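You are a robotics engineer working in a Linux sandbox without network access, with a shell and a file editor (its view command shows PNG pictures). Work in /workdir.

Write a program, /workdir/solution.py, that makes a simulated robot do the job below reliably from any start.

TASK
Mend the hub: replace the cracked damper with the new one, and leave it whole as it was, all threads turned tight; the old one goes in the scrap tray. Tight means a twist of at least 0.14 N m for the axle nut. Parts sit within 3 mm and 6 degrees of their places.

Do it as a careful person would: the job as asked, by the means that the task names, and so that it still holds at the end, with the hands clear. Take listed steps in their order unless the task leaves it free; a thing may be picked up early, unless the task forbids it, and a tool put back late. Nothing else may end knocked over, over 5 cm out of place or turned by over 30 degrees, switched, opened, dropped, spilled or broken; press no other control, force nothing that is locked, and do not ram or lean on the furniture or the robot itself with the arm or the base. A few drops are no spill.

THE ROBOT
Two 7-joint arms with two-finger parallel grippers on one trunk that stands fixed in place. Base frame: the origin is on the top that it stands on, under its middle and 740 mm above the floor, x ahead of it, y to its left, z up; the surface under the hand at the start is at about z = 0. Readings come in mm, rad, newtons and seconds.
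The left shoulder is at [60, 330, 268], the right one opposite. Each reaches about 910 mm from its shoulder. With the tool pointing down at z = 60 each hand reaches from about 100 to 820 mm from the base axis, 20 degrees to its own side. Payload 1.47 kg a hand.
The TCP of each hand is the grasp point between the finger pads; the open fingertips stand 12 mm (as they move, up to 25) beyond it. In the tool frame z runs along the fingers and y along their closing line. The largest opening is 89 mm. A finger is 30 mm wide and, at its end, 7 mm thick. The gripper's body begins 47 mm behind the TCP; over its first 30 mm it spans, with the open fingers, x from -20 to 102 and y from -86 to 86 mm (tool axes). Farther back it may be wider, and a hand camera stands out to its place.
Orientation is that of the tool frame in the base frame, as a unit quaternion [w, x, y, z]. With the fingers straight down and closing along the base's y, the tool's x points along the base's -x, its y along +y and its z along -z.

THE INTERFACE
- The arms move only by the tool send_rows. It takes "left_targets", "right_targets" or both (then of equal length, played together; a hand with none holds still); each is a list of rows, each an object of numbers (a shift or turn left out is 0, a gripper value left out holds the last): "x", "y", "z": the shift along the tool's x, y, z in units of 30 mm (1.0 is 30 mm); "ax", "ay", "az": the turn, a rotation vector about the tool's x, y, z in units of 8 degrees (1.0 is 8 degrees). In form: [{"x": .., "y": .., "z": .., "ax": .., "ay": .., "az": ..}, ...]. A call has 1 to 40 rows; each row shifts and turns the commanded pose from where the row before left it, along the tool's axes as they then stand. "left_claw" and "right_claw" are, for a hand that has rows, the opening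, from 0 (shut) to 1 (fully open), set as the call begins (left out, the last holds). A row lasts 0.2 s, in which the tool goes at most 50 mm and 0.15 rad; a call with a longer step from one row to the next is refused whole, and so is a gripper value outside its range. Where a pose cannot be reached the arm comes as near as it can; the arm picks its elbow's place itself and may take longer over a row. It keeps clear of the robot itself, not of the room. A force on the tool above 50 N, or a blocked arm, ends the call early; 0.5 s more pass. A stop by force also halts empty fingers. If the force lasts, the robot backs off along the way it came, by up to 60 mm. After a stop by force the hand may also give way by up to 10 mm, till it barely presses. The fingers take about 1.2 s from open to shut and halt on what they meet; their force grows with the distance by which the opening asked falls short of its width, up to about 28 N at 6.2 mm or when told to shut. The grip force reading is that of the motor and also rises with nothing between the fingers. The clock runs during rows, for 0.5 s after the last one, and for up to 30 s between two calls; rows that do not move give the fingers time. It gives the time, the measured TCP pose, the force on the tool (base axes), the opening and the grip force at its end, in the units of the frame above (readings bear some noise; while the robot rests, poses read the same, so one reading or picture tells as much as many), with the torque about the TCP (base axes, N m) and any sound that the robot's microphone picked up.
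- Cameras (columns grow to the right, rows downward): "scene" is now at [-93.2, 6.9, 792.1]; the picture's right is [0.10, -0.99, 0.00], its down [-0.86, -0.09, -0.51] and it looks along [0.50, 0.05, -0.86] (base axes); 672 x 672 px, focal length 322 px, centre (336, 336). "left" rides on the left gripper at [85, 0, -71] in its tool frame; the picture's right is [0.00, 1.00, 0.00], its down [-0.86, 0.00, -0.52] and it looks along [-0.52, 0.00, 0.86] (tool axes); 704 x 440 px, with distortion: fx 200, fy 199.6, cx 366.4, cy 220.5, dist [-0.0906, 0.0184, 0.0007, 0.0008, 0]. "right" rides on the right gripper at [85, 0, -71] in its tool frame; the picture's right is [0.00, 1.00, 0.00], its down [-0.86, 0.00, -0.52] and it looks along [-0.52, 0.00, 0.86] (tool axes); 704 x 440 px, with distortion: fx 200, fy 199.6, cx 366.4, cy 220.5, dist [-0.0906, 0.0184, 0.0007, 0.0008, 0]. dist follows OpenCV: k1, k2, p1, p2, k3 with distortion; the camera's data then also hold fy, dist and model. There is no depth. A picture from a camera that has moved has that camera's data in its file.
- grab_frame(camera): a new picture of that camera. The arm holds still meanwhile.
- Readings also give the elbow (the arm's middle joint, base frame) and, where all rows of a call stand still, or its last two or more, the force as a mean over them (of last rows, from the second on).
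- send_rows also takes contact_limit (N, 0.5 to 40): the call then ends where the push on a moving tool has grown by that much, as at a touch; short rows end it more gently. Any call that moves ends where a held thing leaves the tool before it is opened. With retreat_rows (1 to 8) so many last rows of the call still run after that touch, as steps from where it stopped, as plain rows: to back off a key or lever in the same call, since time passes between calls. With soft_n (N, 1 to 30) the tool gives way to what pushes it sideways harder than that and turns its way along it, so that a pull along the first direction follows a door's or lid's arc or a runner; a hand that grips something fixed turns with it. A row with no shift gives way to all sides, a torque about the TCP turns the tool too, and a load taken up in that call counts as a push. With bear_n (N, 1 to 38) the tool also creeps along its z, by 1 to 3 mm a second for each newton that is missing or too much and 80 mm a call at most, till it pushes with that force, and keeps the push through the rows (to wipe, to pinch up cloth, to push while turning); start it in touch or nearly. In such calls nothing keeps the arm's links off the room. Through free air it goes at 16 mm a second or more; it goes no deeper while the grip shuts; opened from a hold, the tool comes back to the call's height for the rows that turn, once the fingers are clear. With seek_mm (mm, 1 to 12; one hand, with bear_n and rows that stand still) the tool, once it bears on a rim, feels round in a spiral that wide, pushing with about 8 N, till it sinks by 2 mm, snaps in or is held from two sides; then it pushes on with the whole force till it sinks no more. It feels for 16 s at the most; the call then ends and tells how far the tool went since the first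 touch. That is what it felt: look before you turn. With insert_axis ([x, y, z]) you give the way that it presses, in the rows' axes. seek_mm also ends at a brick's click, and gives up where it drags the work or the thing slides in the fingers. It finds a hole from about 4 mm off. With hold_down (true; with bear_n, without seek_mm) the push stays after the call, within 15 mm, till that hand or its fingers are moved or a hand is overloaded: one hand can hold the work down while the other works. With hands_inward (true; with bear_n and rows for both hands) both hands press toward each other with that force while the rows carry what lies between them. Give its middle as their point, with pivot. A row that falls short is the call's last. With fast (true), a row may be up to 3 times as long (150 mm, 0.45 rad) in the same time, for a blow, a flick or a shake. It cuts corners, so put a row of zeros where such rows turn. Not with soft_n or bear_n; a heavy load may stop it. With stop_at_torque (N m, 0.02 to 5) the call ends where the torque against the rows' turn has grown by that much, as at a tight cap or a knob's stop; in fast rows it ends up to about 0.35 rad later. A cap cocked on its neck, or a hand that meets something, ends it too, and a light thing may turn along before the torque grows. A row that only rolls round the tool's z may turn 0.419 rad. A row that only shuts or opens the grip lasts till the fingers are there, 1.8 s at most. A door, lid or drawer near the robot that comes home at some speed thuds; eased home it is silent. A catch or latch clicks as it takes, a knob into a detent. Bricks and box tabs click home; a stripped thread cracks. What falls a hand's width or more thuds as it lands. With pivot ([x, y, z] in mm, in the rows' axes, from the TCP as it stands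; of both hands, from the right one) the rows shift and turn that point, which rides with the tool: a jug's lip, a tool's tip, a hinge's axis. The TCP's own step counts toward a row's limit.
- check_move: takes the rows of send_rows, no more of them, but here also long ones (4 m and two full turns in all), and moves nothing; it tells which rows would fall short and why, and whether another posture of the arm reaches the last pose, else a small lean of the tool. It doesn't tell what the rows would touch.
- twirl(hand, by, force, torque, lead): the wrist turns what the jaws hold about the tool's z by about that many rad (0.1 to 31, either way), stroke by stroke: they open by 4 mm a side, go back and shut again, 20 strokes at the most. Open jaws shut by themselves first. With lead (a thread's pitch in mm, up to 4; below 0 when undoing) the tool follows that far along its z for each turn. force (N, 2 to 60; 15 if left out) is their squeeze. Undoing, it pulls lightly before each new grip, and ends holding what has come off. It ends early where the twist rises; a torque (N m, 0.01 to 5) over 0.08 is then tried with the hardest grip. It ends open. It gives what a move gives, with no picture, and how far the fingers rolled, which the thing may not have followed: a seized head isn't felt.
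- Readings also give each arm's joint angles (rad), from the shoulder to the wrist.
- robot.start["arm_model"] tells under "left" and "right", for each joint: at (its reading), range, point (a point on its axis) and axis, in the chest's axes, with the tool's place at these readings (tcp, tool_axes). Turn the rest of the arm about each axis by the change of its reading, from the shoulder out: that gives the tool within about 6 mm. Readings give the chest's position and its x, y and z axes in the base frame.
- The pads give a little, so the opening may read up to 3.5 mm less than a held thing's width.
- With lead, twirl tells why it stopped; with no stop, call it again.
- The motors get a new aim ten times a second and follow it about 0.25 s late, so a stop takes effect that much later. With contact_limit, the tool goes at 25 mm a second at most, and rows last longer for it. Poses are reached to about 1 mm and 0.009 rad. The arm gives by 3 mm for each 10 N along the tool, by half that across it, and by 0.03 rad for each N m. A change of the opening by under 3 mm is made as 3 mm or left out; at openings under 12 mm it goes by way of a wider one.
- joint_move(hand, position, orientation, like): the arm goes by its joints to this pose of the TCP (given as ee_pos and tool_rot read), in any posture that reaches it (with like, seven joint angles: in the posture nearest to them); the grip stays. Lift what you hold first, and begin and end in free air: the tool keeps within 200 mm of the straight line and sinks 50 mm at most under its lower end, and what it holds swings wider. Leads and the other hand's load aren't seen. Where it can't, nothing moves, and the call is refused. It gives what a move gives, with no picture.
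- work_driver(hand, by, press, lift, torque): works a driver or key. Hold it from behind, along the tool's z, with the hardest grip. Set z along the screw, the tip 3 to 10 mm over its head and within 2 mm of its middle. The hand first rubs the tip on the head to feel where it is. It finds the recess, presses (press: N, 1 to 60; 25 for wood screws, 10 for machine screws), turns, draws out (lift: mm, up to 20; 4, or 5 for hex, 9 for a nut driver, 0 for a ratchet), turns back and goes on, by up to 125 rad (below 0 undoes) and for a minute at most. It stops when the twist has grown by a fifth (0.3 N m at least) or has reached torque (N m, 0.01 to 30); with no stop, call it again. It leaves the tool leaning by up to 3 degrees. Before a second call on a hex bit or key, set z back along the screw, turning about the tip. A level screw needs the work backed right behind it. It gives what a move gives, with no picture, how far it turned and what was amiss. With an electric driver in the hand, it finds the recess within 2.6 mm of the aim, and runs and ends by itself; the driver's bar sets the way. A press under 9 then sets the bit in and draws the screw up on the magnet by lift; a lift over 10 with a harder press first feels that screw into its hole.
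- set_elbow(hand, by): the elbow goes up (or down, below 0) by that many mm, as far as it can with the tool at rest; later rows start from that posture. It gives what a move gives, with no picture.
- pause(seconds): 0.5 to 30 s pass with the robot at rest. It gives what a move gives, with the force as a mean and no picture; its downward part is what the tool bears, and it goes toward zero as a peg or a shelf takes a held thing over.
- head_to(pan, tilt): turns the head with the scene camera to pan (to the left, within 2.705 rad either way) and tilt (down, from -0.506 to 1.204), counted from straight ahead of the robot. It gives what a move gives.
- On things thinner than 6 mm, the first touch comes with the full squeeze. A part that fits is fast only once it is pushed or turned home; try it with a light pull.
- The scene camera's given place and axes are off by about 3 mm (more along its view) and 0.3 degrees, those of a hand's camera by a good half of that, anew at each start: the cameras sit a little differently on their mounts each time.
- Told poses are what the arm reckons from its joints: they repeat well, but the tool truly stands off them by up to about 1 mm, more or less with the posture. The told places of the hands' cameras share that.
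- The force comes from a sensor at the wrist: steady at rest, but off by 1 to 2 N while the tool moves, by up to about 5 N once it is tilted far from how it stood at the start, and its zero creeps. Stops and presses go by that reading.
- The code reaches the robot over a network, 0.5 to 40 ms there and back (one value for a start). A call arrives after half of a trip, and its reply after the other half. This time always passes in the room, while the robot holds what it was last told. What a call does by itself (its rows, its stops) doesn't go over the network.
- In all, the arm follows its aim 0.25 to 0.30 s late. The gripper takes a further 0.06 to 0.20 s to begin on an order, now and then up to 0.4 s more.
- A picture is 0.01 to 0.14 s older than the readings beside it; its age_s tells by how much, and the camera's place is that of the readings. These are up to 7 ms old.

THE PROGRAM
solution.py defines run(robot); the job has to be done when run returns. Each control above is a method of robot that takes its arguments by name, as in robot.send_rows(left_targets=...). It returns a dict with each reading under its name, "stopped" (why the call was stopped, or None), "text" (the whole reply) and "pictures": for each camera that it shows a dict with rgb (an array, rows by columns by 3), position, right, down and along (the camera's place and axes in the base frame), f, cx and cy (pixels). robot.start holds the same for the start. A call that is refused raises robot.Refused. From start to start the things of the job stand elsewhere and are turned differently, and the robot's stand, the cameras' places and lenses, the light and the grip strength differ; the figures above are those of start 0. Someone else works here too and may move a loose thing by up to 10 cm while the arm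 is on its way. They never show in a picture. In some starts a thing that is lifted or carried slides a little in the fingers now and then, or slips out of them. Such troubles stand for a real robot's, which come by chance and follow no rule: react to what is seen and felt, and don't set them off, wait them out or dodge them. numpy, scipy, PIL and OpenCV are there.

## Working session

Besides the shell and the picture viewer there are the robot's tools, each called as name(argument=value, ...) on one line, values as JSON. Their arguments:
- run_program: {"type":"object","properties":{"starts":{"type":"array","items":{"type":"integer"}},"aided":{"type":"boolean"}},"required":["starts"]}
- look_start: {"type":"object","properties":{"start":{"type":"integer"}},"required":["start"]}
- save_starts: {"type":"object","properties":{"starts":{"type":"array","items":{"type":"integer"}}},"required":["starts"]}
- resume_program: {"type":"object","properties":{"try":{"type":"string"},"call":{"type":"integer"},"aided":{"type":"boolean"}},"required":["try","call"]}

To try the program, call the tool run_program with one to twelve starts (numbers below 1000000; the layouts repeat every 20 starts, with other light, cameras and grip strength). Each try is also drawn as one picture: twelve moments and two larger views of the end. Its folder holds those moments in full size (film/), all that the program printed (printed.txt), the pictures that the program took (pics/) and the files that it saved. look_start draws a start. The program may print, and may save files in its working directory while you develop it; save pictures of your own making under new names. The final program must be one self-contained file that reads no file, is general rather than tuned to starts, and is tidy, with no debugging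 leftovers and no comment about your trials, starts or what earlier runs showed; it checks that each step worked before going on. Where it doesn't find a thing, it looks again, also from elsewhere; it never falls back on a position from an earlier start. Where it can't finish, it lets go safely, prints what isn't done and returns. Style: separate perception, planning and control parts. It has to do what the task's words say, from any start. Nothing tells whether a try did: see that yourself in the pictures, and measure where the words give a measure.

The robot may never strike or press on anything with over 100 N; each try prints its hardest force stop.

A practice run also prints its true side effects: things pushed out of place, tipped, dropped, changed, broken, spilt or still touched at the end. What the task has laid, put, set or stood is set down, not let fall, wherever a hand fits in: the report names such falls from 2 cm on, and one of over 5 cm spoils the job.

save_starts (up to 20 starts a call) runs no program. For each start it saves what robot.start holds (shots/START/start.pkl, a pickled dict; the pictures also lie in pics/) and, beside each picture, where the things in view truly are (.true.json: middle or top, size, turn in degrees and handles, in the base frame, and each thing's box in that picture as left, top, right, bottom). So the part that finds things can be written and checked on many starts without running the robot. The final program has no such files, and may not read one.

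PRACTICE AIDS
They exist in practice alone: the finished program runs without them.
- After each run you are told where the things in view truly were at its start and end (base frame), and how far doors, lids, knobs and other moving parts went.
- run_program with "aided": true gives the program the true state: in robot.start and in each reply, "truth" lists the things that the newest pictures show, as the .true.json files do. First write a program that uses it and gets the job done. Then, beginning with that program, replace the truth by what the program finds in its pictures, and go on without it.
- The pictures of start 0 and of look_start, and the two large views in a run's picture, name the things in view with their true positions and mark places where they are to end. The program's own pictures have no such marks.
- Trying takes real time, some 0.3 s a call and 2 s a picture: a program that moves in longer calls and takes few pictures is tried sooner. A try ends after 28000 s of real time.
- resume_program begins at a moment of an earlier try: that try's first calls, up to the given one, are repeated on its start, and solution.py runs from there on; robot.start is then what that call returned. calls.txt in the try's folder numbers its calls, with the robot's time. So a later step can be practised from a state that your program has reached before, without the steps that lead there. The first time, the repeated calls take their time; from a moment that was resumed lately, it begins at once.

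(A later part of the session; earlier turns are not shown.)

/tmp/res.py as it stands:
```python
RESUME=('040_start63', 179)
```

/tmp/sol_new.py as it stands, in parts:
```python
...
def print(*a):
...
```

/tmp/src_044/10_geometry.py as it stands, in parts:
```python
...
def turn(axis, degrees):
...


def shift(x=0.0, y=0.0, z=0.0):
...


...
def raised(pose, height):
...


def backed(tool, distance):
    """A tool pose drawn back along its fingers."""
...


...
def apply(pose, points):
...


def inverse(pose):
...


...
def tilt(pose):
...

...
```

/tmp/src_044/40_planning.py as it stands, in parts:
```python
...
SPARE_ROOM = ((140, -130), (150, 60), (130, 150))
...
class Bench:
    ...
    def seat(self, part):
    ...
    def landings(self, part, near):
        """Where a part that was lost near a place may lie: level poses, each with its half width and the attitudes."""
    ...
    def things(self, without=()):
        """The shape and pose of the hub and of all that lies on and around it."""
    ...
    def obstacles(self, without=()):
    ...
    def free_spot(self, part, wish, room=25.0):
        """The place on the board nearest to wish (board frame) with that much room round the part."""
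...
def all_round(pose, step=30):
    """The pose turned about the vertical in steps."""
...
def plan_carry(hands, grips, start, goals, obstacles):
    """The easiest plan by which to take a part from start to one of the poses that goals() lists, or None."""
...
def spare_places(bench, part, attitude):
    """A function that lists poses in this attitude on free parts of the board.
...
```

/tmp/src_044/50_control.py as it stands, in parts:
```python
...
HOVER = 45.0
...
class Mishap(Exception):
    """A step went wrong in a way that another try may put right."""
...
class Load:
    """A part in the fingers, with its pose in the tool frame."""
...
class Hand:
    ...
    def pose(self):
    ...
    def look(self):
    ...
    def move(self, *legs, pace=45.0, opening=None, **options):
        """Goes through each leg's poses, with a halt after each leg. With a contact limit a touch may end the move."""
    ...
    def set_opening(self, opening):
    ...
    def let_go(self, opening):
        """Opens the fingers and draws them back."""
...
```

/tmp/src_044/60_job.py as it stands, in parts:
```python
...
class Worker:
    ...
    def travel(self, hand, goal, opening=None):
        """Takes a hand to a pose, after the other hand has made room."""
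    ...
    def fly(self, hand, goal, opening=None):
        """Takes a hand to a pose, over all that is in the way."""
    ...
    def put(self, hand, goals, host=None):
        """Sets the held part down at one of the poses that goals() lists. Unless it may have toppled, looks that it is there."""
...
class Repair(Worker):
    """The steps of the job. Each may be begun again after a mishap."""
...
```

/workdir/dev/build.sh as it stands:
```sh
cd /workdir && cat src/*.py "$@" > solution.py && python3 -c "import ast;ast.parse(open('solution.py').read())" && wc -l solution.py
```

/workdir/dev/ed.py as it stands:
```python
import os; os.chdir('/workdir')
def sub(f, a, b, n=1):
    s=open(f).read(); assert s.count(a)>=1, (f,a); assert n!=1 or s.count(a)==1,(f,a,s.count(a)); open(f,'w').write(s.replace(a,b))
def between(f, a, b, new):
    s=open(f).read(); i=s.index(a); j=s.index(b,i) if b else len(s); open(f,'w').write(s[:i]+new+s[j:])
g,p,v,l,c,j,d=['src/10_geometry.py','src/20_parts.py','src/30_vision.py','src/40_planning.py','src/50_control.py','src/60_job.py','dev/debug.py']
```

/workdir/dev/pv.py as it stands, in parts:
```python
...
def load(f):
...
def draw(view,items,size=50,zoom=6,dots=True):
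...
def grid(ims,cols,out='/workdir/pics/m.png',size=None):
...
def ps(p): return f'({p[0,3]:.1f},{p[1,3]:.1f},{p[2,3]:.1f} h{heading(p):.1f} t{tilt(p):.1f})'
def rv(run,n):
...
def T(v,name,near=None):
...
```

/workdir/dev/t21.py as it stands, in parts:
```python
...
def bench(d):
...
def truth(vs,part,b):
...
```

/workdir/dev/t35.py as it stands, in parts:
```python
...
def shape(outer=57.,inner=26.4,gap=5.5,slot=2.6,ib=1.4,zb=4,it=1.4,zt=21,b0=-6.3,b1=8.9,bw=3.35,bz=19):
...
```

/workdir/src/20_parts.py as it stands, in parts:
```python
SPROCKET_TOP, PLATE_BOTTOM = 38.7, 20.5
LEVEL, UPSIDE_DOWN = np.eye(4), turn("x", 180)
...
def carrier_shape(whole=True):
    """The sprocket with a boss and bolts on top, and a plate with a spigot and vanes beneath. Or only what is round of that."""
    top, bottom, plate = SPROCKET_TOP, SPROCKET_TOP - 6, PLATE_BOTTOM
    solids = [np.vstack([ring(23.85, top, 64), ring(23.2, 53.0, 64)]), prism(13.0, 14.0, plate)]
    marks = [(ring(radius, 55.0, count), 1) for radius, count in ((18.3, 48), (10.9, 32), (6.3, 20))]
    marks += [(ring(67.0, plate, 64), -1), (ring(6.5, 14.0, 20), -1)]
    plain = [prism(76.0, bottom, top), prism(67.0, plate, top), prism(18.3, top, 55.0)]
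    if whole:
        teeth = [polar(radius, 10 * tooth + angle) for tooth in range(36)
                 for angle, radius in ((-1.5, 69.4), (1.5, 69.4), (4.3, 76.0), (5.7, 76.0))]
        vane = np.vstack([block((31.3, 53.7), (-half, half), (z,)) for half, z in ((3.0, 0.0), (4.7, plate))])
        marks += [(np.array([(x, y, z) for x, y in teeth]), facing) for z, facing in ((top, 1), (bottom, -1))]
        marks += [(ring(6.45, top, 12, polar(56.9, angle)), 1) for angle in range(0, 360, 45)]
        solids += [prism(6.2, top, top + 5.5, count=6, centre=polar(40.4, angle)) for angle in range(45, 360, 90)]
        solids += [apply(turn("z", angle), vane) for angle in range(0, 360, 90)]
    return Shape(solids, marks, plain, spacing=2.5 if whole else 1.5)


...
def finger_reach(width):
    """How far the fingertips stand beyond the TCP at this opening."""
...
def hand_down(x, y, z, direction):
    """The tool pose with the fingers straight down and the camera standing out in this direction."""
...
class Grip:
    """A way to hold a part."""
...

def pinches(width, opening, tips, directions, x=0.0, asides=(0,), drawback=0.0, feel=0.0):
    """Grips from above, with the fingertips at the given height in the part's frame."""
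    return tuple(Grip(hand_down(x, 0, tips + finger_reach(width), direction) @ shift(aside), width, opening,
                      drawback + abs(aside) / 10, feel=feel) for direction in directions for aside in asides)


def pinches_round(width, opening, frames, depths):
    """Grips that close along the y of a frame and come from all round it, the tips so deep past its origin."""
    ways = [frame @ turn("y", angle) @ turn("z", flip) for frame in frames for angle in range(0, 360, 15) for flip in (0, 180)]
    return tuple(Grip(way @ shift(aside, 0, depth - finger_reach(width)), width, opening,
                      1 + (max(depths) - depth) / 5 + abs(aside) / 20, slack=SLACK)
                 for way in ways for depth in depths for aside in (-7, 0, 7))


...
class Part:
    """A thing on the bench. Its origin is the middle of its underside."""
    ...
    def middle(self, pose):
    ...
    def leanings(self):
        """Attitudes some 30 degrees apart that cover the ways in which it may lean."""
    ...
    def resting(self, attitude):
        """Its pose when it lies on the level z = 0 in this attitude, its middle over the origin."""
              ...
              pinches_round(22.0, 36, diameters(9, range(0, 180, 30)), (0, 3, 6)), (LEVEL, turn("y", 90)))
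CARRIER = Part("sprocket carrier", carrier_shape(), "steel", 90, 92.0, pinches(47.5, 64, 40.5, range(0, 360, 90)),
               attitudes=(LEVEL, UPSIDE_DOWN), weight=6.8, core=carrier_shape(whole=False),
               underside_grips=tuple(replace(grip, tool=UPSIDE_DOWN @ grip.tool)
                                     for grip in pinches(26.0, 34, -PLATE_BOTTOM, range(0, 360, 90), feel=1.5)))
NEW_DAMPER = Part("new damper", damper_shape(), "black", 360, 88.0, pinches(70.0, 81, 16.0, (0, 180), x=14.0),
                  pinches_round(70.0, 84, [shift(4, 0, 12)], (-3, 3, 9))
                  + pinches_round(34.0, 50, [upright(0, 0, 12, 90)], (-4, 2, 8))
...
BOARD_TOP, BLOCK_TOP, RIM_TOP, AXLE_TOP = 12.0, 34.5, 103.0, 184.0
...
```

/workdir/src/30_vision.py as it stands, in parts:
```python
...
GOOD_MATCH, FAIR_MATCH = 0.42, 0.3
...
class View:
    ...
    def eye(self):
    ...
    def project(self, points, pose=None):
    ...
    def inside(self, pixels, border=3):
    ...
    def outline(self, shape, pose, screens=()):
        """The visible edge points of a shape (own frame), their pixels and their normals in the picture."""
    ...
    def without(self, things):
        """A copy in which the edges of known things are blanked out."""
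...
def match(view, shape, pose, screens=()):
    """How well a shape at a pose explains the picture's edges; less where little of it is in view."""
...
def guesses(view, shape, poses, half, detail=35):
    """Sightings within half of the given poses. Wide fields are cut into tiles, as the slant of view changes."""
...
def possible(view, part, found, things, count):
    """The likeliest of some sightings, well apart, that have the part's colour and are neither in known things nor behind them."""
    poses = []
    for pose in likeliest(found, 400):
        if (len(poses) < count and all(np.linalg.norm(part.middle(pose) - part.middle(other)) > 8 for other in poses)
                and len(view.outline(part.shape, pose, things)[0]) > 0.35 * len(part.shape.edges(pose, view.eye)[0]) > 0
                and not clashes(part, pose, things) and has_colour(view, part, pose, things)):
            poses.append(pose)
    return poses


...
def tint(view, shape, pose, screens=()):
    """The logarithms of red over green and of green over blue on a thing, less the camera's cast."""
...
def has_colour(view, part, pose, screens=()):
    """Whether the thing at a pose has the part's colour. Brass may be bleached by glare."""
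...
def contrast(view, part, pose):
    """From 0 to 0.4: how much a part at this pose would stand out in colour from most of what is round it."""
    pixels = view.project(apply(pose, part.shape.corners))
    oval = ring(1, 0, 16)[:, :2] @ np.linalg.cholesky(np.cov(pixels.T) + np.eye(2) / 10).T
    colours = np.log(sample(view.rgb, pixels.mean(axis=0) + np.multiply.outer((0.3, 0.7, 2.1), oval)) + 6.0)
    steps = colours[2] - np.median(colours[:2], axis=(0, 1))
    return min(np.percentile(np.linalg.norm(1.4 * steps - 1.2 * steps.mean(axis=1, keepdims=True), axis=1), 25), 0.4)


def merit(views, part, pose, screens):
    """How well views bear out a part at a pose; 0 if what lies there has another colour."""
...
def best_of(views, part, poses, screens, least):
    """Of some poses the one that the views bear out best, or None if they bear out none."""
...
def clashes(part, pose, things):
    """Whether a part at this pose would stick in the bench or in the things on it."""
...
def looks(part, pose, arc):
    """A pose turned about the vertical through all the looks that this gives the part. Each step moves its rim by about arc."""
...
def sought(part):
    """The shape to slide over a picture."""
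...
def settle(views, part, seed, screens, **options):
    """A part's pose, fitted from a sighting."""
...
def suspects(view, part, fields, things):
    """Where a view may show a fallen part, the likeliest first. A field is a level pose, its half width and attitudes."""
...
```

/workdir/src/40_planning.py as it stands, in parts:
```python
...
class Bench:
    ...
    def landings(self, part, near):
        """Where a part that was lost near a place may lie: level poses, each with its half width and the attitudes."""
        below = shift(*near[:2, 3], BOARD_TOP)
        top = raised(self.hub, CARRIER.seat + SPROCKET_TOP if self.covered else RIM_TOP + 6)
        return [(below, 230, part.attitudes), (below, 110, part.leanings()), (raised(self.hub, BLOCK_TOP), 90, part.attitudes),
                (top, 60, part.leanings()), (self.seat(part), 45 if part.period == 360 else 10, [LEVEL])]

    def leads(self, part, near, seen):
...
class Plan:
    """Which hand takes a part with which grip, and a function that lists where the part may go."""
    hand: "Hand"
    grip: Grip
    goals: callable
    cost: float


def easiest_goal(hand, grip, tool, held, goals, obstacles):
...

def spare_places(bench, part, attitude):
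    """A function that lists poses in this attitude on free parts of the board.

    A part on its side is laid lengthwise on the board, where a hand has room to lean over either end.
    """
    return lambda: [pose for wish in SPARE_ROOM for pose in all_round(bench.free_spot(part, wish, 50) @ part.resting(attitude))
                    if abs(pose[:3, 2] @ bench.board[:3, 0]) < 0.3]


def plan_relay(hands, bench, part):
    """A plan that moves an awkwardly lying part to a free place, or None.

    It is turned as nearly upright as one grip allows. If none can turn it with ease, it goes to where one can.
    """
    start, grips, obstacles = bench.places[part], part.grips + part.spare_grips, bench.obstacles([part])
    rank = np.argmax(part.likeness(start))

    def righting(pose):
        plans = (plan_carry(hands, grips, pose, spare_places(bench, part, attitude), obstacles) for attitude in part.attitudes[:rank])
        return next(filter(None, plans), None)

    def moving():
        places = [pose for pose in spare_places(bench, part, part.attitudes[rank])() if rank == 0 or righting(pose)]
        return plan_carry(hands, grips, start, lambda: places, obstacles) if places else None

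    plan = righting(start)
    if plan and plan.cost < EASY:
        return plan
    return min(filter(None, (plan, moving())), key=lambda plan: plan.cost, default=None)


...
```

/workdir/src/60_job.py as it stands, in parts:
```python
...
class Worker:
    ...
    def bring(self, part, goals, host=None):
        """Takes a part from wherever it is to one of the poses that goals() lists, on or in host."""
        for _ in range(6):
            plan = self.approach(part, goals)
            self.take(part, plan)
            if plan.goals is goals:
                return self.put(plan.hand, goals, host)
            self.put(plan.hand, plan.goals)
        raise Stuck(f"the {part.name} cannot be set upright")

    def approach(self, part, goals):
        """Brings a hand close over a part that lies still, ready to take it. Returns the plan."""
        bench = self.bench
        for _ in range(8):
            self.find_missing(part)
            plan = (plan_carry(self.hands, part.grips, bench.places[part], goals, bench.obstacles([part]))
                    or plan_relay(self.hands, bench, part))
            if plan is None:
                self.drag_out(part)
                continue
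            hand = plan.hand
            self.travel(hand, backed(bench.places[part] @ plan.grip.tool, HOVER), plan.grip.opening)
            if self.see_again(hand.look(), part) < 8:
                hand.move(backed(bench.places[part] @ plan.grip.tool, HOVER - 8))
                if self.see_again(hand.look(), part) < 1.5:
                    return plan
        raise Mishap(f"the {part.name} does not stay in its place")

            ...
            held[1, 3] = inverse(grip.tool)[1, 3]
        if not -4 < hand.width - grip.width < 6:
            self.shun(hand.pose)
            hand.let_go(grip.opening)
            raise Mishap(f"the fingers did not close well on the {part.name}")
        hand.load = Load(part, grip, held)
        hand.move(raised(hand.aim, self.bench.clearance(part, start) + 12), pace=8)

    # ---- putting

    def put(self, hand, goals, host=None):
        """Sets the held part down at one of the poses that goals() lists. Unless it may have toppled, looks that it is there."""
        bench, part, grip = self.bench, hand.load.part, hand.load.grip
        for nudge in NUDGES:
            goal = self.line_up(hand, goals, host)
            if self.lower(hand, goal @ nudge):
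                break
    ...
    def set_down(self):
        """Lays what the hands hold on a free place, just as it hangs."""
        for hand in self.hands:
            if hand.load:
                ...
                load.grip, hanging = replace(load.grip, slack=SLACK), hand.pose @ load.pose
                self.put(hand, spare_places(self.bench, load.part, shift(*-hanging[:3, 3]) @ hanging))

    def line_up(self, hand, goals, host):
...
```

```bash
cd /workdir; cat > dev/t54.py <<'E'
exec(open('/workdir/dev/t21.py').read().split("if __n"+"ame__")[0])
ims=[]
for run,n in (('040_start61',35),('040_start61',36),('023_start45',38),('023_start45',42),('031_start10',103),('031_start10',110),('031_start24',47),('031_start24',51),('031_start15',59)):
    d=pickle.load(open(f'runs/{run}/sus{n:03d}.pkl','rb')); b=bench(d['bench']); v=rv(run,n); t=truth([v],CARRIER,b)
    s=suspects(v,CARRIER,b.landings(CARRIER,d['fields'][0][0]),b.things())
    im=np.clip(v.rgb*1.3,0,255).astype(np.uint8).copy()
    for q in s[:1]:
        for px in v.outline(CARRIER.shape,q,b.things())[1]: cv2.circle(im,tuple(int(x) for x in px.round()),0,(255,0,255),-1)
    c=v.project([t['centre']])[0]; ims.append(cv2.resize(cv2.getRectSubPix(im,(240,240),tuple(map(float,c))),(420,420),interpolation=cv2.INTER_CUBIC))
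    print(run,n,t['centre'],[ps(q) for q in s[:2]])
grid(ims,3)
E
python3 dev/t54.py
```

```text
040_start61 35 [273.0, -450.0, 40.0] ['(174.2,-436.0,99.5 h146.7 t129.9)', '(151.9,-419.6,100.0 h140.9 t132.7)']
040_start61 36 [273.0, -450.0, 40.0] ['(265.9,-263.8,88.8 h14.2 t89.1)', '(265.7,-277.5,89.4 h15.9 t89.9)']
023_start45 38 [361.0, -368.0, 40.0] ['(329.5,-171.6,87.1 h-176.5 t92.7)']
023_start45 42 [361.0, -368.0, 40.0] ['(256.9,-97.4,196.8 h139.6 t126.5)', '(312.1,-203.3,86.9 h18.4 t86.4)']
031_start10 103 [253.0, -90.0, 149.0] []
031_start10 110 [253.0, -90.0, 149.0] []
031_start24 47 [261.0, -304.0, 81.0] ['(279.1,-199.2,87.7 h162.8 t97.7)', '(365.5,-184.8,62.1 h-139.9 t79.0)']
031_start24 51 [261.0, -304.0, 81.0] []
031_start15 59 [284.0, -155.0, 119.0] []
```

View /workdir/pics/m.png

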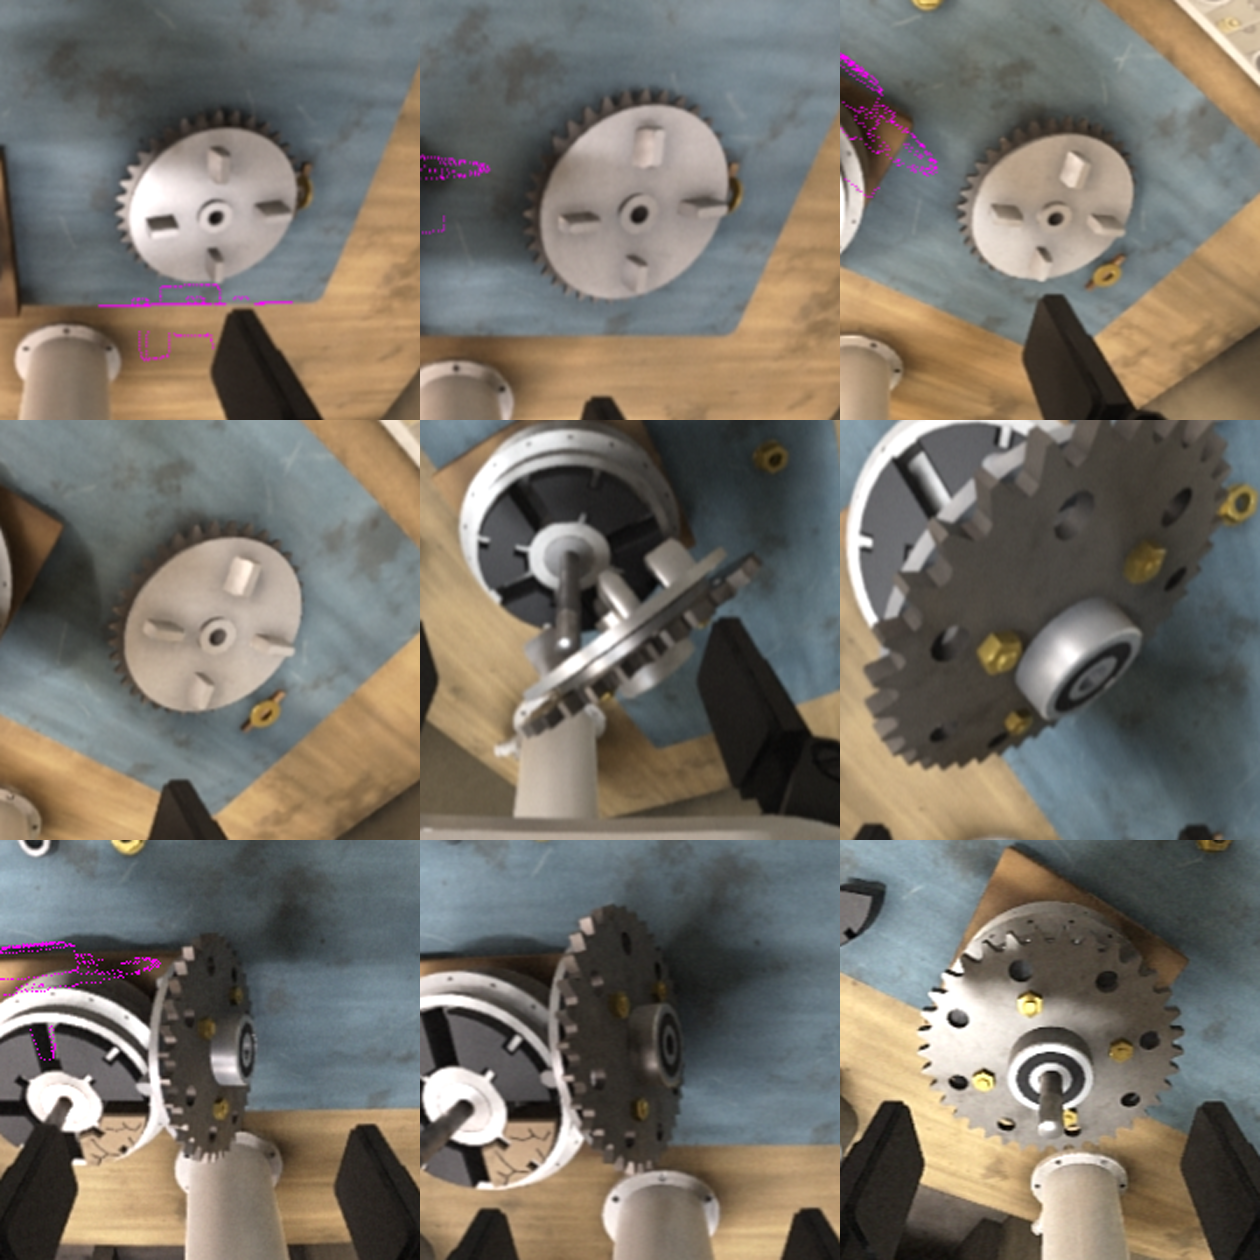

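```bash
cd /workdir; cat > dev/t55.py <<'E'
exec(open('/workdir/dev/t21.py').read().split("if __n"+"ame__")[0])
for run,n in (('040_start61',35),('040_start61',36),('023_start45',38),('023_start45',42),('031_start10',110),('031_start24',47),('031_start24',51),('031_start15',59),('031_start41',34)):
    d=pickle.load(open(f'runs/{run}/sus{n:03d}.pkl','rb')); b=bench(d['bench']); v=rv(run,n); t=truth([v],CARRIER,b); part=CARRIER; things=b.things(); v=v.without(things)
    found=[(score,pose) for centre,half,att in b.landings(part,d['fields'][0][0]) for a in att for score,pose in guesses(v,sought(part),looks(part,centre@part.resting(a),9.6),half,16) if score>0.15]
    found.sort(key=lambda e:-e[0])
    def face(p): s=v.eye-part.middle(p); return abs(s@p[:3,2])/np.linalg.norm(s)
    good=[e for e in found if face(e[1])>0.3]
    print(run,n,t['tilt'],len(found),len(good),'top',[(round(float(s),2),round(tilt(p)),round(float(face(p)),1)) for s,p in good[:5]])
    for i,(s,p) in enumerate(good):
        if np.linalg.norm(part.middle(p)-t['centre'])<35 and abs(tilt(p)-t['tilt'])<25:
            q=settle([v],part,p,things,spread=(4,4,2,4,4,6),reaches=(5,4,3,2,1.5))
            print('    true rank',i,round(float(s),2),part.middle(p).round(),round(tilt(p)),'clash',clashes(part,p,things),'colour',has_colour(v,part,p,things),tint(v,part.shape,p,things),'->',part.middle(q).round(),round(tilt(q)),round(merit([v],part,q,things),2)); break
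E
python3 dev/t55.py
```

```text
040_start61 35 180 519 320 top [(0.58, 180, 0.9), (0.56, 180, 0.9), (0.55, 180, 0.9), (0.54, 180, 0.9), (0.51, 90, 0.3)]
    true rank 0 0.58 [ 272. -451.   40.] 180 clash False colour True [-0.05 -0.05] -> [ 272. -451.   39.] 180 0.62
040_start61 36 180 497 336 top [(0.62, 60, 0.3), (0.6, 60, 0.4), (0.57, 60, 0.5), (0.56, 180, 0.9), (0.54, 60, 0.3)]
    true rank 3 0.56 [ 273. -450.   40.] 180 clash False colour True [-0.04 -0.04] -> [ 272. -451.   38.] 180 0.55
023_start45 38 180 443 278 top [(0.61, 180, 0.8), (0.58, 90, 0.4), (0.57, 180, 0.8), (0.52, 60, 0.4), (0.51, 90, 0.3)]
    true rank 0 0.61 [ 359. -368.   40.] 180 clash False colour True [-0.02 -0.02] -> [ 360. -369.   38.] 180 0.58
023_start45 42 180 436 275 top [(0.62, 180, 0.8), (0.58, 180, 0.8), (0.51, 60, 0.5), (0.51, 60, 0.5), (0.47, 60, 0.3)]
    true rank 0 0.62 [ 361. -369.   40.] 180 clash False colour True [-0.03 -0.03] -> [ 360. -370.   38.] 180 0.56
031_start10 110 54 391 246 top [(0.68, 90, 0.3), (0.57, 90, 0.5), (0.5, 90, 0.3), (0.47, 60, 0.3), (0.46, 90, 0.4)]
    true rank 89 0.22 [ 263. -107.  160.] 30 clash False colour True [-0.03 -0.03] -> [ 264. -113.  154.] 41 0.09
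031_start24 47 68 470 286 top [(0.54, 60, 0.3), (0.47, 90, 0.5), (0.47, 60, 0.3), (0.47, 60, 0.4), (0.45, 120, 0.3)]
    true rank 2 0.47 [ 237. -290.   75.] 60 clash True colour True [0.03 0.06] -> [ 233. -289.   74.] 62 0.15
031_start24 51 68 474 290 top [(0.59, 60, 0.4), (0.54, 60, 0.5), (0.42, 120, 0.5), (0.41, 60, 0.4), (0.39, 120, 0.4)]
    true rank 5 0.38 [ 234. -285.   75.] 60 clash True colour True [0.03 0.07] -> [ 232. -286.   72.] 66 0.07
031_start15 59 0 332 165 top [(0.4, 60, 0.4), (0.4, 60, 0.5), (0.38, 0, 0.8), (0.37, 30, 1.0), (0.37, 60, 0.5)]
    true rank 2 0.38 [ 283. -156.  120.] 0 clash False colour True [-0.01 -0.01] -> [ 283. -156.  119.] 0 0.53
031_start41 34 0 450 267 top [(0.83, 0, 0.9), (0.81, 0, 0.9), (0.74, 30, 0.7), (0.67, 30, 0.8), (0.59, 30, 0.7)]
    true rank 0 0.83 [ 279. -373.   40.] 0 clash False colour True [-0.04 -0.05] -> [ 281. -374.   41.] 0 0.77
```

```bash
cd /workdir; cat > /tmp/e2.py <<'E'
exec(open('/workdir/dev/ed.py').read())
sub(v,'''                and not clashes(part, pose, things) and has_colour(view, part, pose, things)):
            poses.append(pose)
    return poses
''','''                and not edge_on(view, part, pose) and not clashes(part, pose, things) and has_colour(view, part, pose, things)):
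            poses.append(pose)
    return poses


def edge_on(view, part, pose):
    """Whether a part that is sought by its circles is seen so aslant that straight lines would pass for them."""
    sight = view.eye - part.middle(pose)
    return part.core is not None and abs(sight @ pose[:3, 2]) < 0.3 * np.linalg.norm(sight)
''')
sub(v,'''    """From 0 to 0.4: how much a part at this pose would stand out in colour from most of what is round it."""
''','''    """From 0 to 0.4: how much a part at this pose would stand out in colour from most of what is round it."""
    if part.core:  # it is large enough to be told by its edges alone
        return 0.15
''')
E
python3 /tmp/e2.py; time python3 dev/t53.py 3
sed -i 's/^    marks += \[(ring(67.0, plate, 64), -1), (ring(6.5, 14.0, 20), -1)\]$/&\n    marks += [] if whole else [(ring(73.0, top, 64), 1)]/' src/20_parts.py; echo; python3 dev/t53.py 3
```

```text
ok  3_24 v47 sprocket  true [234.0, -205.0, 119.0] t0 far 1 err [1] m [(0.53, 0.15)] 7s
ok  3_42 v36 sprocket  true [284.0, -205.0, 119.0] t0 far 1 err [1] m [(0.52, 0.15)] 9s
ok  3_43 v43 sprocket  true [288.0, -395.0, 40.0] t0 far 2 err [0, 2] m [(0.79, 0.15), (0.43, 0.15)] 7s
ok  3_44 v47 sprocket  true [234.0, -205.0, 119.0] t0 far 1 err [1, 1] m [(0.55, 0.15), (0.54, 0.15)] 7s
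ok  3_44 v54 sprocket  true [234.0, -206.0, 119.0] t0 far 2 err [1] m [(0.52, 0.15)] 7s
ok  3_45 v38 sprocket  true [361.0, -368.0, 40.0] t180 far 128 err [2] m [(0.58, 0.15)] 7s
ok  3_45 v42 sprocket  true [361.0, -368.0, 40.0] t180 far 149 err [2] m [(0.56, 0.15)] 7s
ok  3_45 v52 sprocket  true [361.0, -368.0, 40.0] t180 far 138 err [2] m [(0.62, 0.15)] 7s
BAD 1_10 v103 sprocket  true [253.0, -90.0, 149.0] t54 far 38 err [] m [] 8s
BAD 1_10 v110 sprocket  true [253.0, -90.0, 149.0] t54 far 90 err [] m [] 8s
BAD 1_10 v119 sprocket  true [253.0, -90.0, 149.0] t54 far 38 err [] m [] 8s
ok  1_15 v59 sprocket  true [284.0, -155.0, 119.0] t0 far 1 err [1, 1] m [(0.53, 0.15), (0.53, 0.15)] 7s
BAD 1_24 v47 sprocket  true [261.0, -304.0, 81.0] t68 far 5 err [] m [] 7s
BAD 1_24 v51 sprocket  true [261.0, -304.0, 81.0] t68 far 58 err [] m [] 7s
BAD 1_24 v61 sprocket  true [261.0, -304.0, 81.0] t68 far 144 err [] m [] 7s
ok  1_39 v124 sprocket  true [284.0, -105.0, 119.0] t0 far 1 err [0, 0] m [(0.58, 0.15), (0.58, 0.15)] 8s
ok  1_41 v34 sprocket  true [281.0, -374.0, 40.0] t0 far 19 err [0] m [(0.77, 0.15)] 7s
ok  0_50 v37 sprocket  true [289.0, -243.0, 40.0] t0 far 1 err [1, 2, 1] m [(0.74, 0.15), (0.44, 0.15), (0.43, 0.15)] 9s
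ok  0_61 v35 sprocket  true [273.0, -450.0, 40.0] t180 far 102 err [2] m [(0.62, 0.15)] 7s
ok  0_61 v36 sprocket  true [273.0, -450.0, 40.0] t180 far 151 err [2] m [(0.55, 0.15)] 8s
BAD 0_61 v43 sprocket  true [273.0, -450.0, 40.0] t180 far 187 err [] m [] 7s

ok  3_24 v47 sprocket  true [234.0, -205.0, 119.0] t0 far 1 err [1] m [(0.51, 0.15)] 7s
BAD 3_42 v36 sprocket  true [284.0, -205.0, 119.0] t0 far 1 err [] m [] 7s
ok  3_43 v43 sprocket  true [288.0, -395.0, 40.0] t0 far 2 err [0] m [(0.79, 0.15)] 9s
BAD 3_44 v47 sprocket  true [234.0, -205.0, 119.0] t0 far 1 err [] m [] 7s
ok  3_44 v54 sprocket  true [234.0, -206.0, 119.0] t0 far 2 err [1] m [(0.52, 0.15)] 7s
ok  3_45 v38 sprocket  true [361.0, -368.0, 40.0] t180 far 128 err [2] m [(0.58, 0.15)] 8s
ok  3_45 v42 sprocket  true [361.0, -368.0, 40.0] t180 far 149 err [2, 2] m [(0.56, 0.15), (0.56, 0.15)] 7s
ok  3_45 v52 sprocket  true [361.0, -368.0, 40.0] t180 far 138 err [2] m [(0.62, 0.15)] 7s
BAD 1_10 v103 sprocket  true [253.0, -90.0, 149.0] t54 far 38 err [] m [] 9s
BAD 1_10 v110 sprocket  true [253.0, -90.0, 149.0] t54 far 90 err [] m [] 8s
BAD 1_10 v119 sprocket  true [253.0, -90.0, 149.0] t54 far 38 err [] m [] 7s
ok  1_15 v59 sprocket  true [284.0, -155.0, 119.0] t0 far 1 err [1] m [(0.53, 0.15)] 7s
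BAD 1_24 v47 sprocket  true [261.0, -304.0, 81.0] t68 far 5 err [] m [] 7s
BAD 1_24 v51 sprocket  true [261.0, -304.0, 81.0] t68 far 58 err [] m [] 8s
BAD 1_24 v61 sprocket  true [261.0, -304.0, 81.0] t68 far 144 err [] m [] 7s
ok  1_39 v124 sprocket  true [284.0, -105.0, 119.0] t0 far 1 err [0] m [(0.58, 0.15)] 7s
ok  1_41 v34 sprocket  true [281.0, -374.0, 40.0] t0 far 19 err [0] m [(0.77, 0.15)] 8s
ok  0_50 v37 sprocket  true [289.0, -243.0, 40.0] t0 far 1 err [1] m [(0.74, 0.15)] 7s
ok  0_61 v35 sprocket  true [273.0, -450.0, 40.0] t180 far 102 err [2] m [(0.62, 0.15)] 7s
ok  0_61 v36 sprocket  true [273.0, -450.0, 40.0] t180 far 151 err [2] m [(0.55, 0.15)] 8s
ok  0_61 v43 sprocket  true [273.0, -450.0, 40.0] t180 far 187 err [1] m [(0.56, 0.15)] 7s
real	1m22.432s
user	2m38.210s
sys	0m0.484s
```

```bash
cd /workdir; sed -i '/marks += \[\] if whole else/d' src/20_parts.py; cat > dev/t56.py <<'E'
exec(open('/workdir/dev/t21.py').read().split("if __n"+"ame__")[0])
part=CARRIER; ims=[]; out={}
for run,first in (('031_start10',103),('031_start24',47)):
    d=pickle.load(open(f'runs/{run}/sus{first:03d}.pkl','rb')); b=bench(d['bench']); things=b.things()
    ns=sorted(int(f[-7:-4]) for f in glob.glob(f'runs/{run}/sus*.pkl') if int(f[-7:-4])>=first)
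    vs=[rv(run,n) for n in ns]; t=truth(vs,part,b); vs2=[v for v in vs if v.inside(v.project([t['centre']]),30)[0]]
    best=[]
    for az in range(0,360,8):
        R=turn('z',az)@turn('y',t['tilt']); P=shift(*np.array(t['centre'])-part.middle(R))@R
        best.append((np.mean([match(v,part.core,P,things) for v in vs2]),az,P))
    s,az,P=max(best,key=lambda e:e[0]); P=settle(vs2,part,P,things,spread=(3,3,3,4,4,4)); out[run]=P
    print(run,az,ps(P),part.middle(P),'axis',P[:3,2],'hub',b.hub[:2,3],'lowest',apply(P,part.shape.corners)[:,2].min())
    for n,v in zip(ns,vs):
        s=v.eye-part.middle(P); print('   ',n,v.eye.round(),'face %.2f'%(s@P[:3,2]/np.linalg.norm(s)),'core %.2f whole %.2f'%(match(v,part.core,P,things),match(v.without(things),part.shape,P,things)),v.project(part.middle(P)).round())
    ims+=[draw(v,[(part.shape,P,things)],size=110,zoom=2) for v in vs2[:3]]
pickle.dump(out,open('/tmp/lean.pkl','wb')); grid(ims,3)
E
python3 dev/t56.py
```

```text
031_start10 288 (246.9,-68.5,132.6 h-102.0 t53.6) [253.29 -89.69 148.92] axis [ 0.23 -0.77  0.59] hub [234.39 -55.37] lowest 91.06305044315877
    103 [291.  43. 294.] face -0.03 core 0.08 whole 0.37 [400. 260.]
    110 [261. -67. 295.] face 0.48 core 0.67 whole 0.53 [373. 140.]
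    119 [292.  42. 295.] face -0.03 core 0.04 whole 0.39 [399. 259.]
    126 [262. -69. 295.] face 0.49 core 0.75 whole 0.54 [371. 139.]
    128 [261. -44. 296.] face 0.35 core 0.44 whole 0.42 [418.  37.]
    138 [ 502. -111.  295.] face 0.56 core 0.00 whole 0.24 [248. 303.]
    139 [503.  -1. 295.] face 0.25 core 0.47 whole 0.38 [542. 282.]
    146 [ 317. -366.  295.] face 0.99 core 0.91 whole 0.67 [ 54. 196.]
    154 [304. 197. 295.] face -0.38 core 0.00 whole 0.00 [ 5640. -2871.]
    164 [ 516. -367.  295.] face 0.88 core 0.75 whole 0.50 [175. 324.]
    165 [518. 256. 297.] face -0.25 core 0.49 whole 0.36 [601. 323.]
031_start24 280 (256.4,-278.2,70.6 h-82.5 t68.2) [ 261.25 -303.25   80.78] axis [ 0.18 -0.91  0.37] hub [ 235.04 -204.42] lowest 12.301699044073345
    47 [ 377. -298.  294.] face 0.39 core 0.62 whole 0.39 [369. 210.]
    51 [ 318. -314.  295.] face 0.45 core 0.69 whole 0.48 [355. 162.]
    61 [ 520. -316.  295.] face 0.41 core 0.59 whole 0.35 [359. 289.]
    71 [256.   5. 298.] face -0.53 core 0.44 whole 0.32 [460. 290.]
    72 [ 265. -614.  296.] face 0.96 core 0.00 whole 0.51 [274. 290.]
    79 [502. -36. 295.] face -0.29 core 0.40 whole 0.37 [425. 318.]
    83 [ 504. -570.  297.] face 0.87 core 0.84 whole 0.52 [308. 318.]
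    87 [262.   9. 297.] face -0.54 core 0.00 whole 0.00 [  9296. -10063.]
    91 [503.  52. 298.] face -0.41 core 0.25 whole 0.25 [763. 141.]
```

View /workdir/pics/m.png

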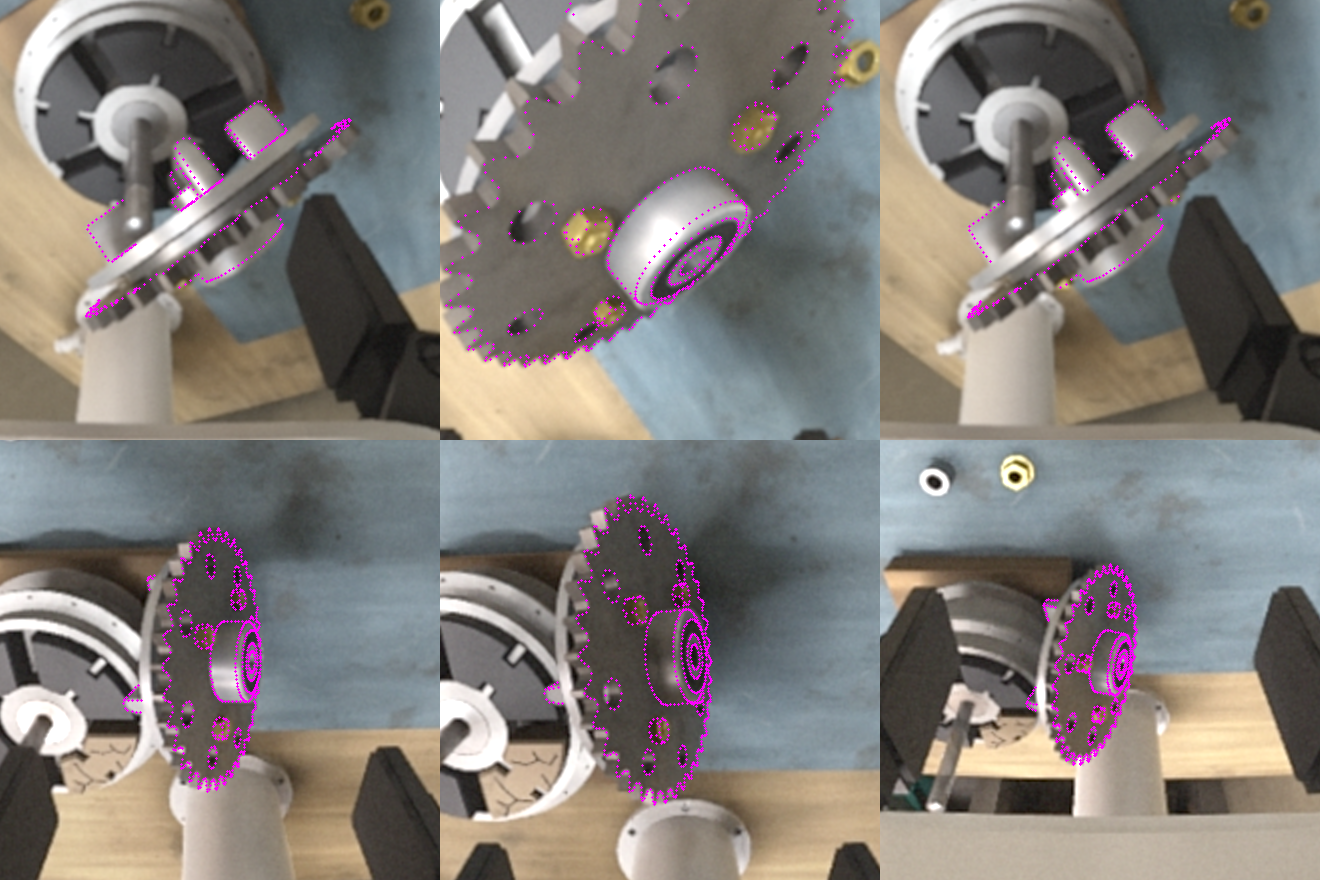

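```bash
cd /workdir; cat > /tmp/e3.py <<'E'
exec(open('/workdir/dev/ed.py').read())
sub(l,'''        return [(below, 230, part.attitudes), (below, 110, part.leanings()), (raised(self.hub, BLOCK_TOP), 90, part.attitudes),
                (top, 60, part.leanings()), (self.seat(part), 45 if part.period == 360 else 10, [LEVEL])]
''','''        beside = ((raised(self.hub, BOARD_TOP), 120, part.leanings()) if part is CARRIER
                  else (raised(self.hub, BLOCK_TOP), 90, part.attitudes))
        return [(below, 230, part.attitudes), (below, 110, part.leanings()), beside, (top, 60, part.leanings()),
                (self.seat(part), 45 if part.period == 360 else 10, [LEVEL])]
''')
sub(l,'''    goals: callable
    cost: float
''','''    goals: callable
    cost: float
    handed_on: bool = False       # whether the other hand takes it over on the way
''')
sub(l,'''def plan_relay(''','''def plan_turn_over(hands, bench, part):
    """A plan in which one hand takes a part by its underside and the other sets it upright on a free place, or None."""
    start = bench.places[part]
    plan = plan_carry(hands, part.underside_grips, start, lambda: [start], bench.obstacles([part]))
    return plan and replace(plan, goals=spare_places(bench, part, LEVEL), handed_on=True)


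def meeting_pose(hand):
    """The pose, high up before the robot, in which a hand holds out a part sideways to the other hand."""
    outward = math.copysign(1.0, hand.shoulder[1])
    return hand_down(hand.shoulder[0] + 310, 20 * outward, 330, 0) @ turn("x", -90 * outward)


def plan_relay(''')
sub(j,'''            if plan.goals is goals:
                return self.put(plan.hand, goals, host)
            self.put(plan.hand, plan.goals)
''','''            if plan.goals is goals:
                return self.put(plan.hand, goals, host)
            self.put(self.hand_on(plan.hand) if plan.handed_on else plan.hand, plan.goals)
''')
sub(j,'''                    or plan_relay(self.hands, bench, part))
''','''                    or plan_turn_over(self.hands, bench, part) or plan_relay(self.hands, bench, part))
''')
sub(j,'''    # ---- putting
''','''    def hand_on(self, giver):
        """Holds a part out sideways, where the other hand takes it from the opposite end. Returns that hand."""
        taker, load = next(hand for hand in self.hands if hand is not giver), giver.load
        self.travel(giver, meeting_pose(giver))
        part, pose = load.part, giver.pose @ load.pose
        grip = max(part.grips, key=lambda grip: (pose @ grip.tool)[0, 0])
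        self.fly(taker, backed(pose @ grip.tool, 2 * HOVER), grip.opening)
        for distance in (HOVER, 0):
            view = taker.look()
            pose = best_of([view], part, [settle([view], part, pose, (), spread=(3,) * 6)], (), GOOD_MATCH)
            if pose is None:
                raise Mishap(f"the {part.name} does not hang in the fingers as it was taken")
            taker.move(backed(pose @ grip.tool, distance), pace=5, contact_limit=6)
        taker.set_opening(0)
        if abs(taker.width - grip.width) > 4:
            taker.let_go(grip.opening)
            raise Mishap(f"the {taker.side} hand did not get hold of the {part.name}")
        taker.load = Load(part, grip, inverse(taker.pose) @ pose)
        giver.let_go(load.grip.opening)
        giver.move(giver.rest_pose)
        return taker

    # ---- putting
''')
sub(j,'''        """Lays what the hands hold on a free place, just as it hangs."""
''','''        """Lays what the hands hold on a free place, just as it hangs or in one of its attitudes."""
''')
sub(j,'''                self.put(hand, spare_places(self.bench, load.part, shift(*-hanging[:3, 3]) @ hanging))
''','''                self.put(hand, spare_places(self.bench, load.part, shift(*-hanging[:3, 3]) @ hanging, *load.part.attitudes))
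''')
between(l,"def spare_places(","def plan_turn_over(",'''def spare_places(bench, part, *attitudes):
    """A function that lists poses in these attitudes on free parts of the board.

    A part on its side is laid lengthwise on the board, where a hand has room to lean over either end.
    """
    def places():
        spots = [bench.free_spot(part, wish, 50) for wish in SPARE_ROOM]
        return [pose for spot, attitude in product(spots, attitudes) for pose in all_round(spot @ part.resting(attitude))
                if abs(pose[:3, 2] @ bench.board[:3, 0]) < 0.3]

    return places


''')
between(p,'CARRIER = Part(','NEW_DAMPER = Part(','''CARRIER = Part("sprocket carrier", carrier_shape(), "steel", 90, 92.0, pinches(47.5, 64, 40.5, range(0, 360, 90)),
               pinches(47.5, 64, 44.0, range(0, 360, 90), leans=(-15, 15), drawback=2.0), (LEVEL, UPSIDE_DOWN),
               tuple(replace(grip, tool=UPSIDE_DOWN @ grip.tool)
                     for grip in pinches(26.0, 34, -PLATE_BOTTOM, range(0, 360, 90), feel=1.5)),
               weight=6.8, core=carrier_shape(whole=False))
''')
between(p,'def pinches(','def pinches_round(','''def pinches(width, opening, tips, directions, x=0.0, asides=(0,), leans=(0,), drawback=0.0, feel=0.0):
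    """Grips from above, with the fingertips at the given height in the part's frame."""
    return tuple(Grip(hand_down(x, 0, tips, direction) @ turn("y", lean) @ shift(aside, 0, -finger_reach(width)), width, opening,
                      drawback + abs(aside) / 10, feel=feel) for direction, aside, lean in product(directions, asides, leans))


''')
E
python3 /tmp/e3.py; cat > dev/t57.py <<'E'
exec(open('/workdir/dev/t21.py').read().split("if __n"+"ame__")[0])
from multiprocessing import Pool
L=pickle.load(open('/tmp/lean.pkl','rb')); part=CARRIER
def f(a):
    run,n=a; d=pickle.load(open(f'runs/{run}/sus{n:03d}.pkl','rb')); b=bench(d['bench']); v=rv(run,n); t0=time.time()
    s=suspects(v,part,b.landings(part,d['fields'][0][0]),b.things())
    return run,n,[((part.middle(q)-part.middle(L[run])).round(),round(tilt(q)),round(merit([v],part,q,b.things()),2)) for q in s[:3]],round(time.time()-t0)
with Pool(2) as P:
    for r in P.map(f,[('031_start10',n) for n in (110,128,138,146,164)]+[('031_start24',n) for n in (47,51,61,72,83)],1): print(*r)
for h in ('left','right'):
    class H: shoulder=np.array([60,330*(1 if h=='left' else -1),268.])
    print(h,meeting_pose(H)[:3])
E
python3 dev/t57.py
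```

```text
031_start10 110 [] 7
031_start10 128 [] 7
031_start10 138 [] 8
031_start10 146 [] 8
031_start10 164 [(array([ 240., -205.,  -78.]), 71, 0.44)] 8
031_start24 47 [] 8
031_start24 51 [] 8
031_start24 61 [] 7
031_start24 72 [] 8
031_start24 83 [(array([-3.,  3., -3.]), 67, 0.62)] 8
left [[  1.   0.   0. 370.]
 [  0.   0.  -1.  20.]
 [  0.   1.   0. 330.]]
right [[  1.   0.   0. 370.]
 [  0.  -0.   1. -20.]
 [  0.  -1.  -0. 330.]]
```

```bash
cd /workdir; cat > dev/t58.py <<'E'
exec(open('/workdir/dev/t21.py').read().split("if __n"+"ame__")[0])
L=pickle.load(open('/tmp/lean.pkl','rb')); part=CARRIER
for run,n in [('031_start10',n) for n in (110,146,164)]+[('031_start24',n) for n in (47,51,61,72,83)]:
    d=pickle.load(open(f'runs/{run}/sus{n:03d}.pkl','rb')); b=bench(d['bench']); v=rv(run,n); things=b.things(); v=v.without(things); T=L[run]
    found=[(score,pose) for centre,half,att in b.landings(part,d['fields'][0][0]) for a in att for score,pose in guesses(v,sought(part),looks(part,centre@part.resting(a),9.6),half,16) if score>0.22]
    seeds=possible(v,part,found,things,24); boss=lambda p: v.project(apply(p,(0,0,55)))
    ang=lambda p: round(math.degrees(math.acos(min(1,p[:3,2]@T[:3,2]))))
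    near=sorted([(s,p) for s,p in found if np.linalg.norm(boss(p)-boss(T))<8],key=lambda e:-e[0])
    print(run,n,len(found),'near',[(round(float(s),2),ang(p),int(np.linalg.norm(apply(p,(0,0,55))-apply(T,(0,0,55)))),bool(clashes(part,p,things))) for s,p in near[:5]],'top',round(float(max(s for s,p in found)),2))
    for i,p in enumerate(seeds):
        if np.linalg.norm(boss(p)-boss(T))<8:
            r=[]
            for sp in ((4,4,2,4,4,6),(15,15,15,15,15,6)):
                q=p
                for k in range(2):
                    q=settle([v],part,q,things,spread=sp,reaches=(5,4,3,2,1.5)); r.append((ang(q),int(np.linalg.norm(part.middle(q)-part.middle(T))),round(match(v,part.core,q,things),2),round(merit([v],part,q,things),2)))
            print('    seed',i,ang(p),r)
E
python3 dev/t58.py
```

```text
031_start10 110 276 near [(0.32, 20, 78, True), (0.29, 22, 81, True), (0.26, 24, 83, True), (0.22, 75, 79, True)] top 0.72
031_start10 146 441 near [(0.53, 38, 182, False), (0.53, 43, 170, False), (0.47, 29, 174, False), (0.45, 29, 184, False), (0.44, 38, 170, False)] top 0.65
031_start10 164 500 near [(0.72, 20, 222, False), (0.66, 36, 210, False), (0.59, 28, 222, False), (0.41, 54, 13, False), (0.4, 104, 103, False)] top 0.75
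031_start24 47 418 near [(0.35, 10, 2, False), (0.35, 23, 5, False), (0.32, 23, 3, False), (0.32, 17, 3, False), (0.28, 27, 5, False)] top 0.65
    seed 16 10 [(0, 3, 0.61, 0.39), (0, 1, 0.62, 0.39), (0, 0, 0.62, 0.39), (0, 0, 0.62, 0.39)]
031_start24 51 385 near [(0.23, 17, 2, False), (0.23, 10, 2, False), (0.22, 38, 4, False)] top 0.63
031_start24 61 420 near [(0.59, 27, 9, False), (0.49, 27, 8, False), (0.34, 10, 7, False), (0.3, 52, 42, False), (0.29, 65, 31, False)] top 0.61
031_start24 72 393 near [(0.43, 97, 12, False), (0.41, 100, 31, False), (0.27, 139, 97, True)] top 0.71
031_start24 83 430 near [(0.56, 27, 4, False), (0.54, 66, 11, False), (0.51, 10, 4, False), (0.46, 39, 13, False), (0.45, 67, 14, False)] top 0.66
    seed 0 27 [(19, 16, 0.62, 0.25), (22, 19, 0.62, 0.26), (21, 22, 0.61, 0.27), (21, 27, 0.61, 0.26)]
    seed 1 66 [(64, 28, 0.61, 0.28), (64, 29, 0.61, 0.28), (53, 37, 0.65, 0.29), (38, 44, 0.7, 0.29)]
    seed 3 10 [(1, 4, 0.64, 0.51), (0, 1, 0.65, 0.52), (28, 48, 0.78, 0.33), (26, 60, 0.8, 0.35)]
    seed 11 39 [(37, 24, 0.59, 0.24), (33, 30, 0.61, 0.23), (34, 39, 0.7, 0.32), (32, 45, 0.75, 0.33)]
    seed 20 68 [(71, 52, 0.43, 0.16), (72, 51, 0.45, 0.17), (47, 72, 0.63, 0.2), (36, 51, 0.63, 0.26)]
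    seed 21 70 [(79, 33, 0.57, 0.23), (79, 32, 0.58, 0.24), (56, 62, 0.6, 0.29), (37, 71, 0.64, 0.29)]
    seed 23 58 [(57, 28, 0.5, 0.2), (54, 29, 0.53, 0.23), (35, 41, 0.65, 0.29), (32, 45, 0.74, 0.33)]
```

```bash
cd /workdir; echo "RESUME=('040_start61', 112)" > /tmp/res.py; cat >> /tmp/res.py <<'E'
_steps1 = Repair.steps
Repair.steps = lambda self: _steps1(self)[:1]
E
sh dev/build.sh dev/debug.py /tmp/res.py
```

```text
1899 solution.py
```

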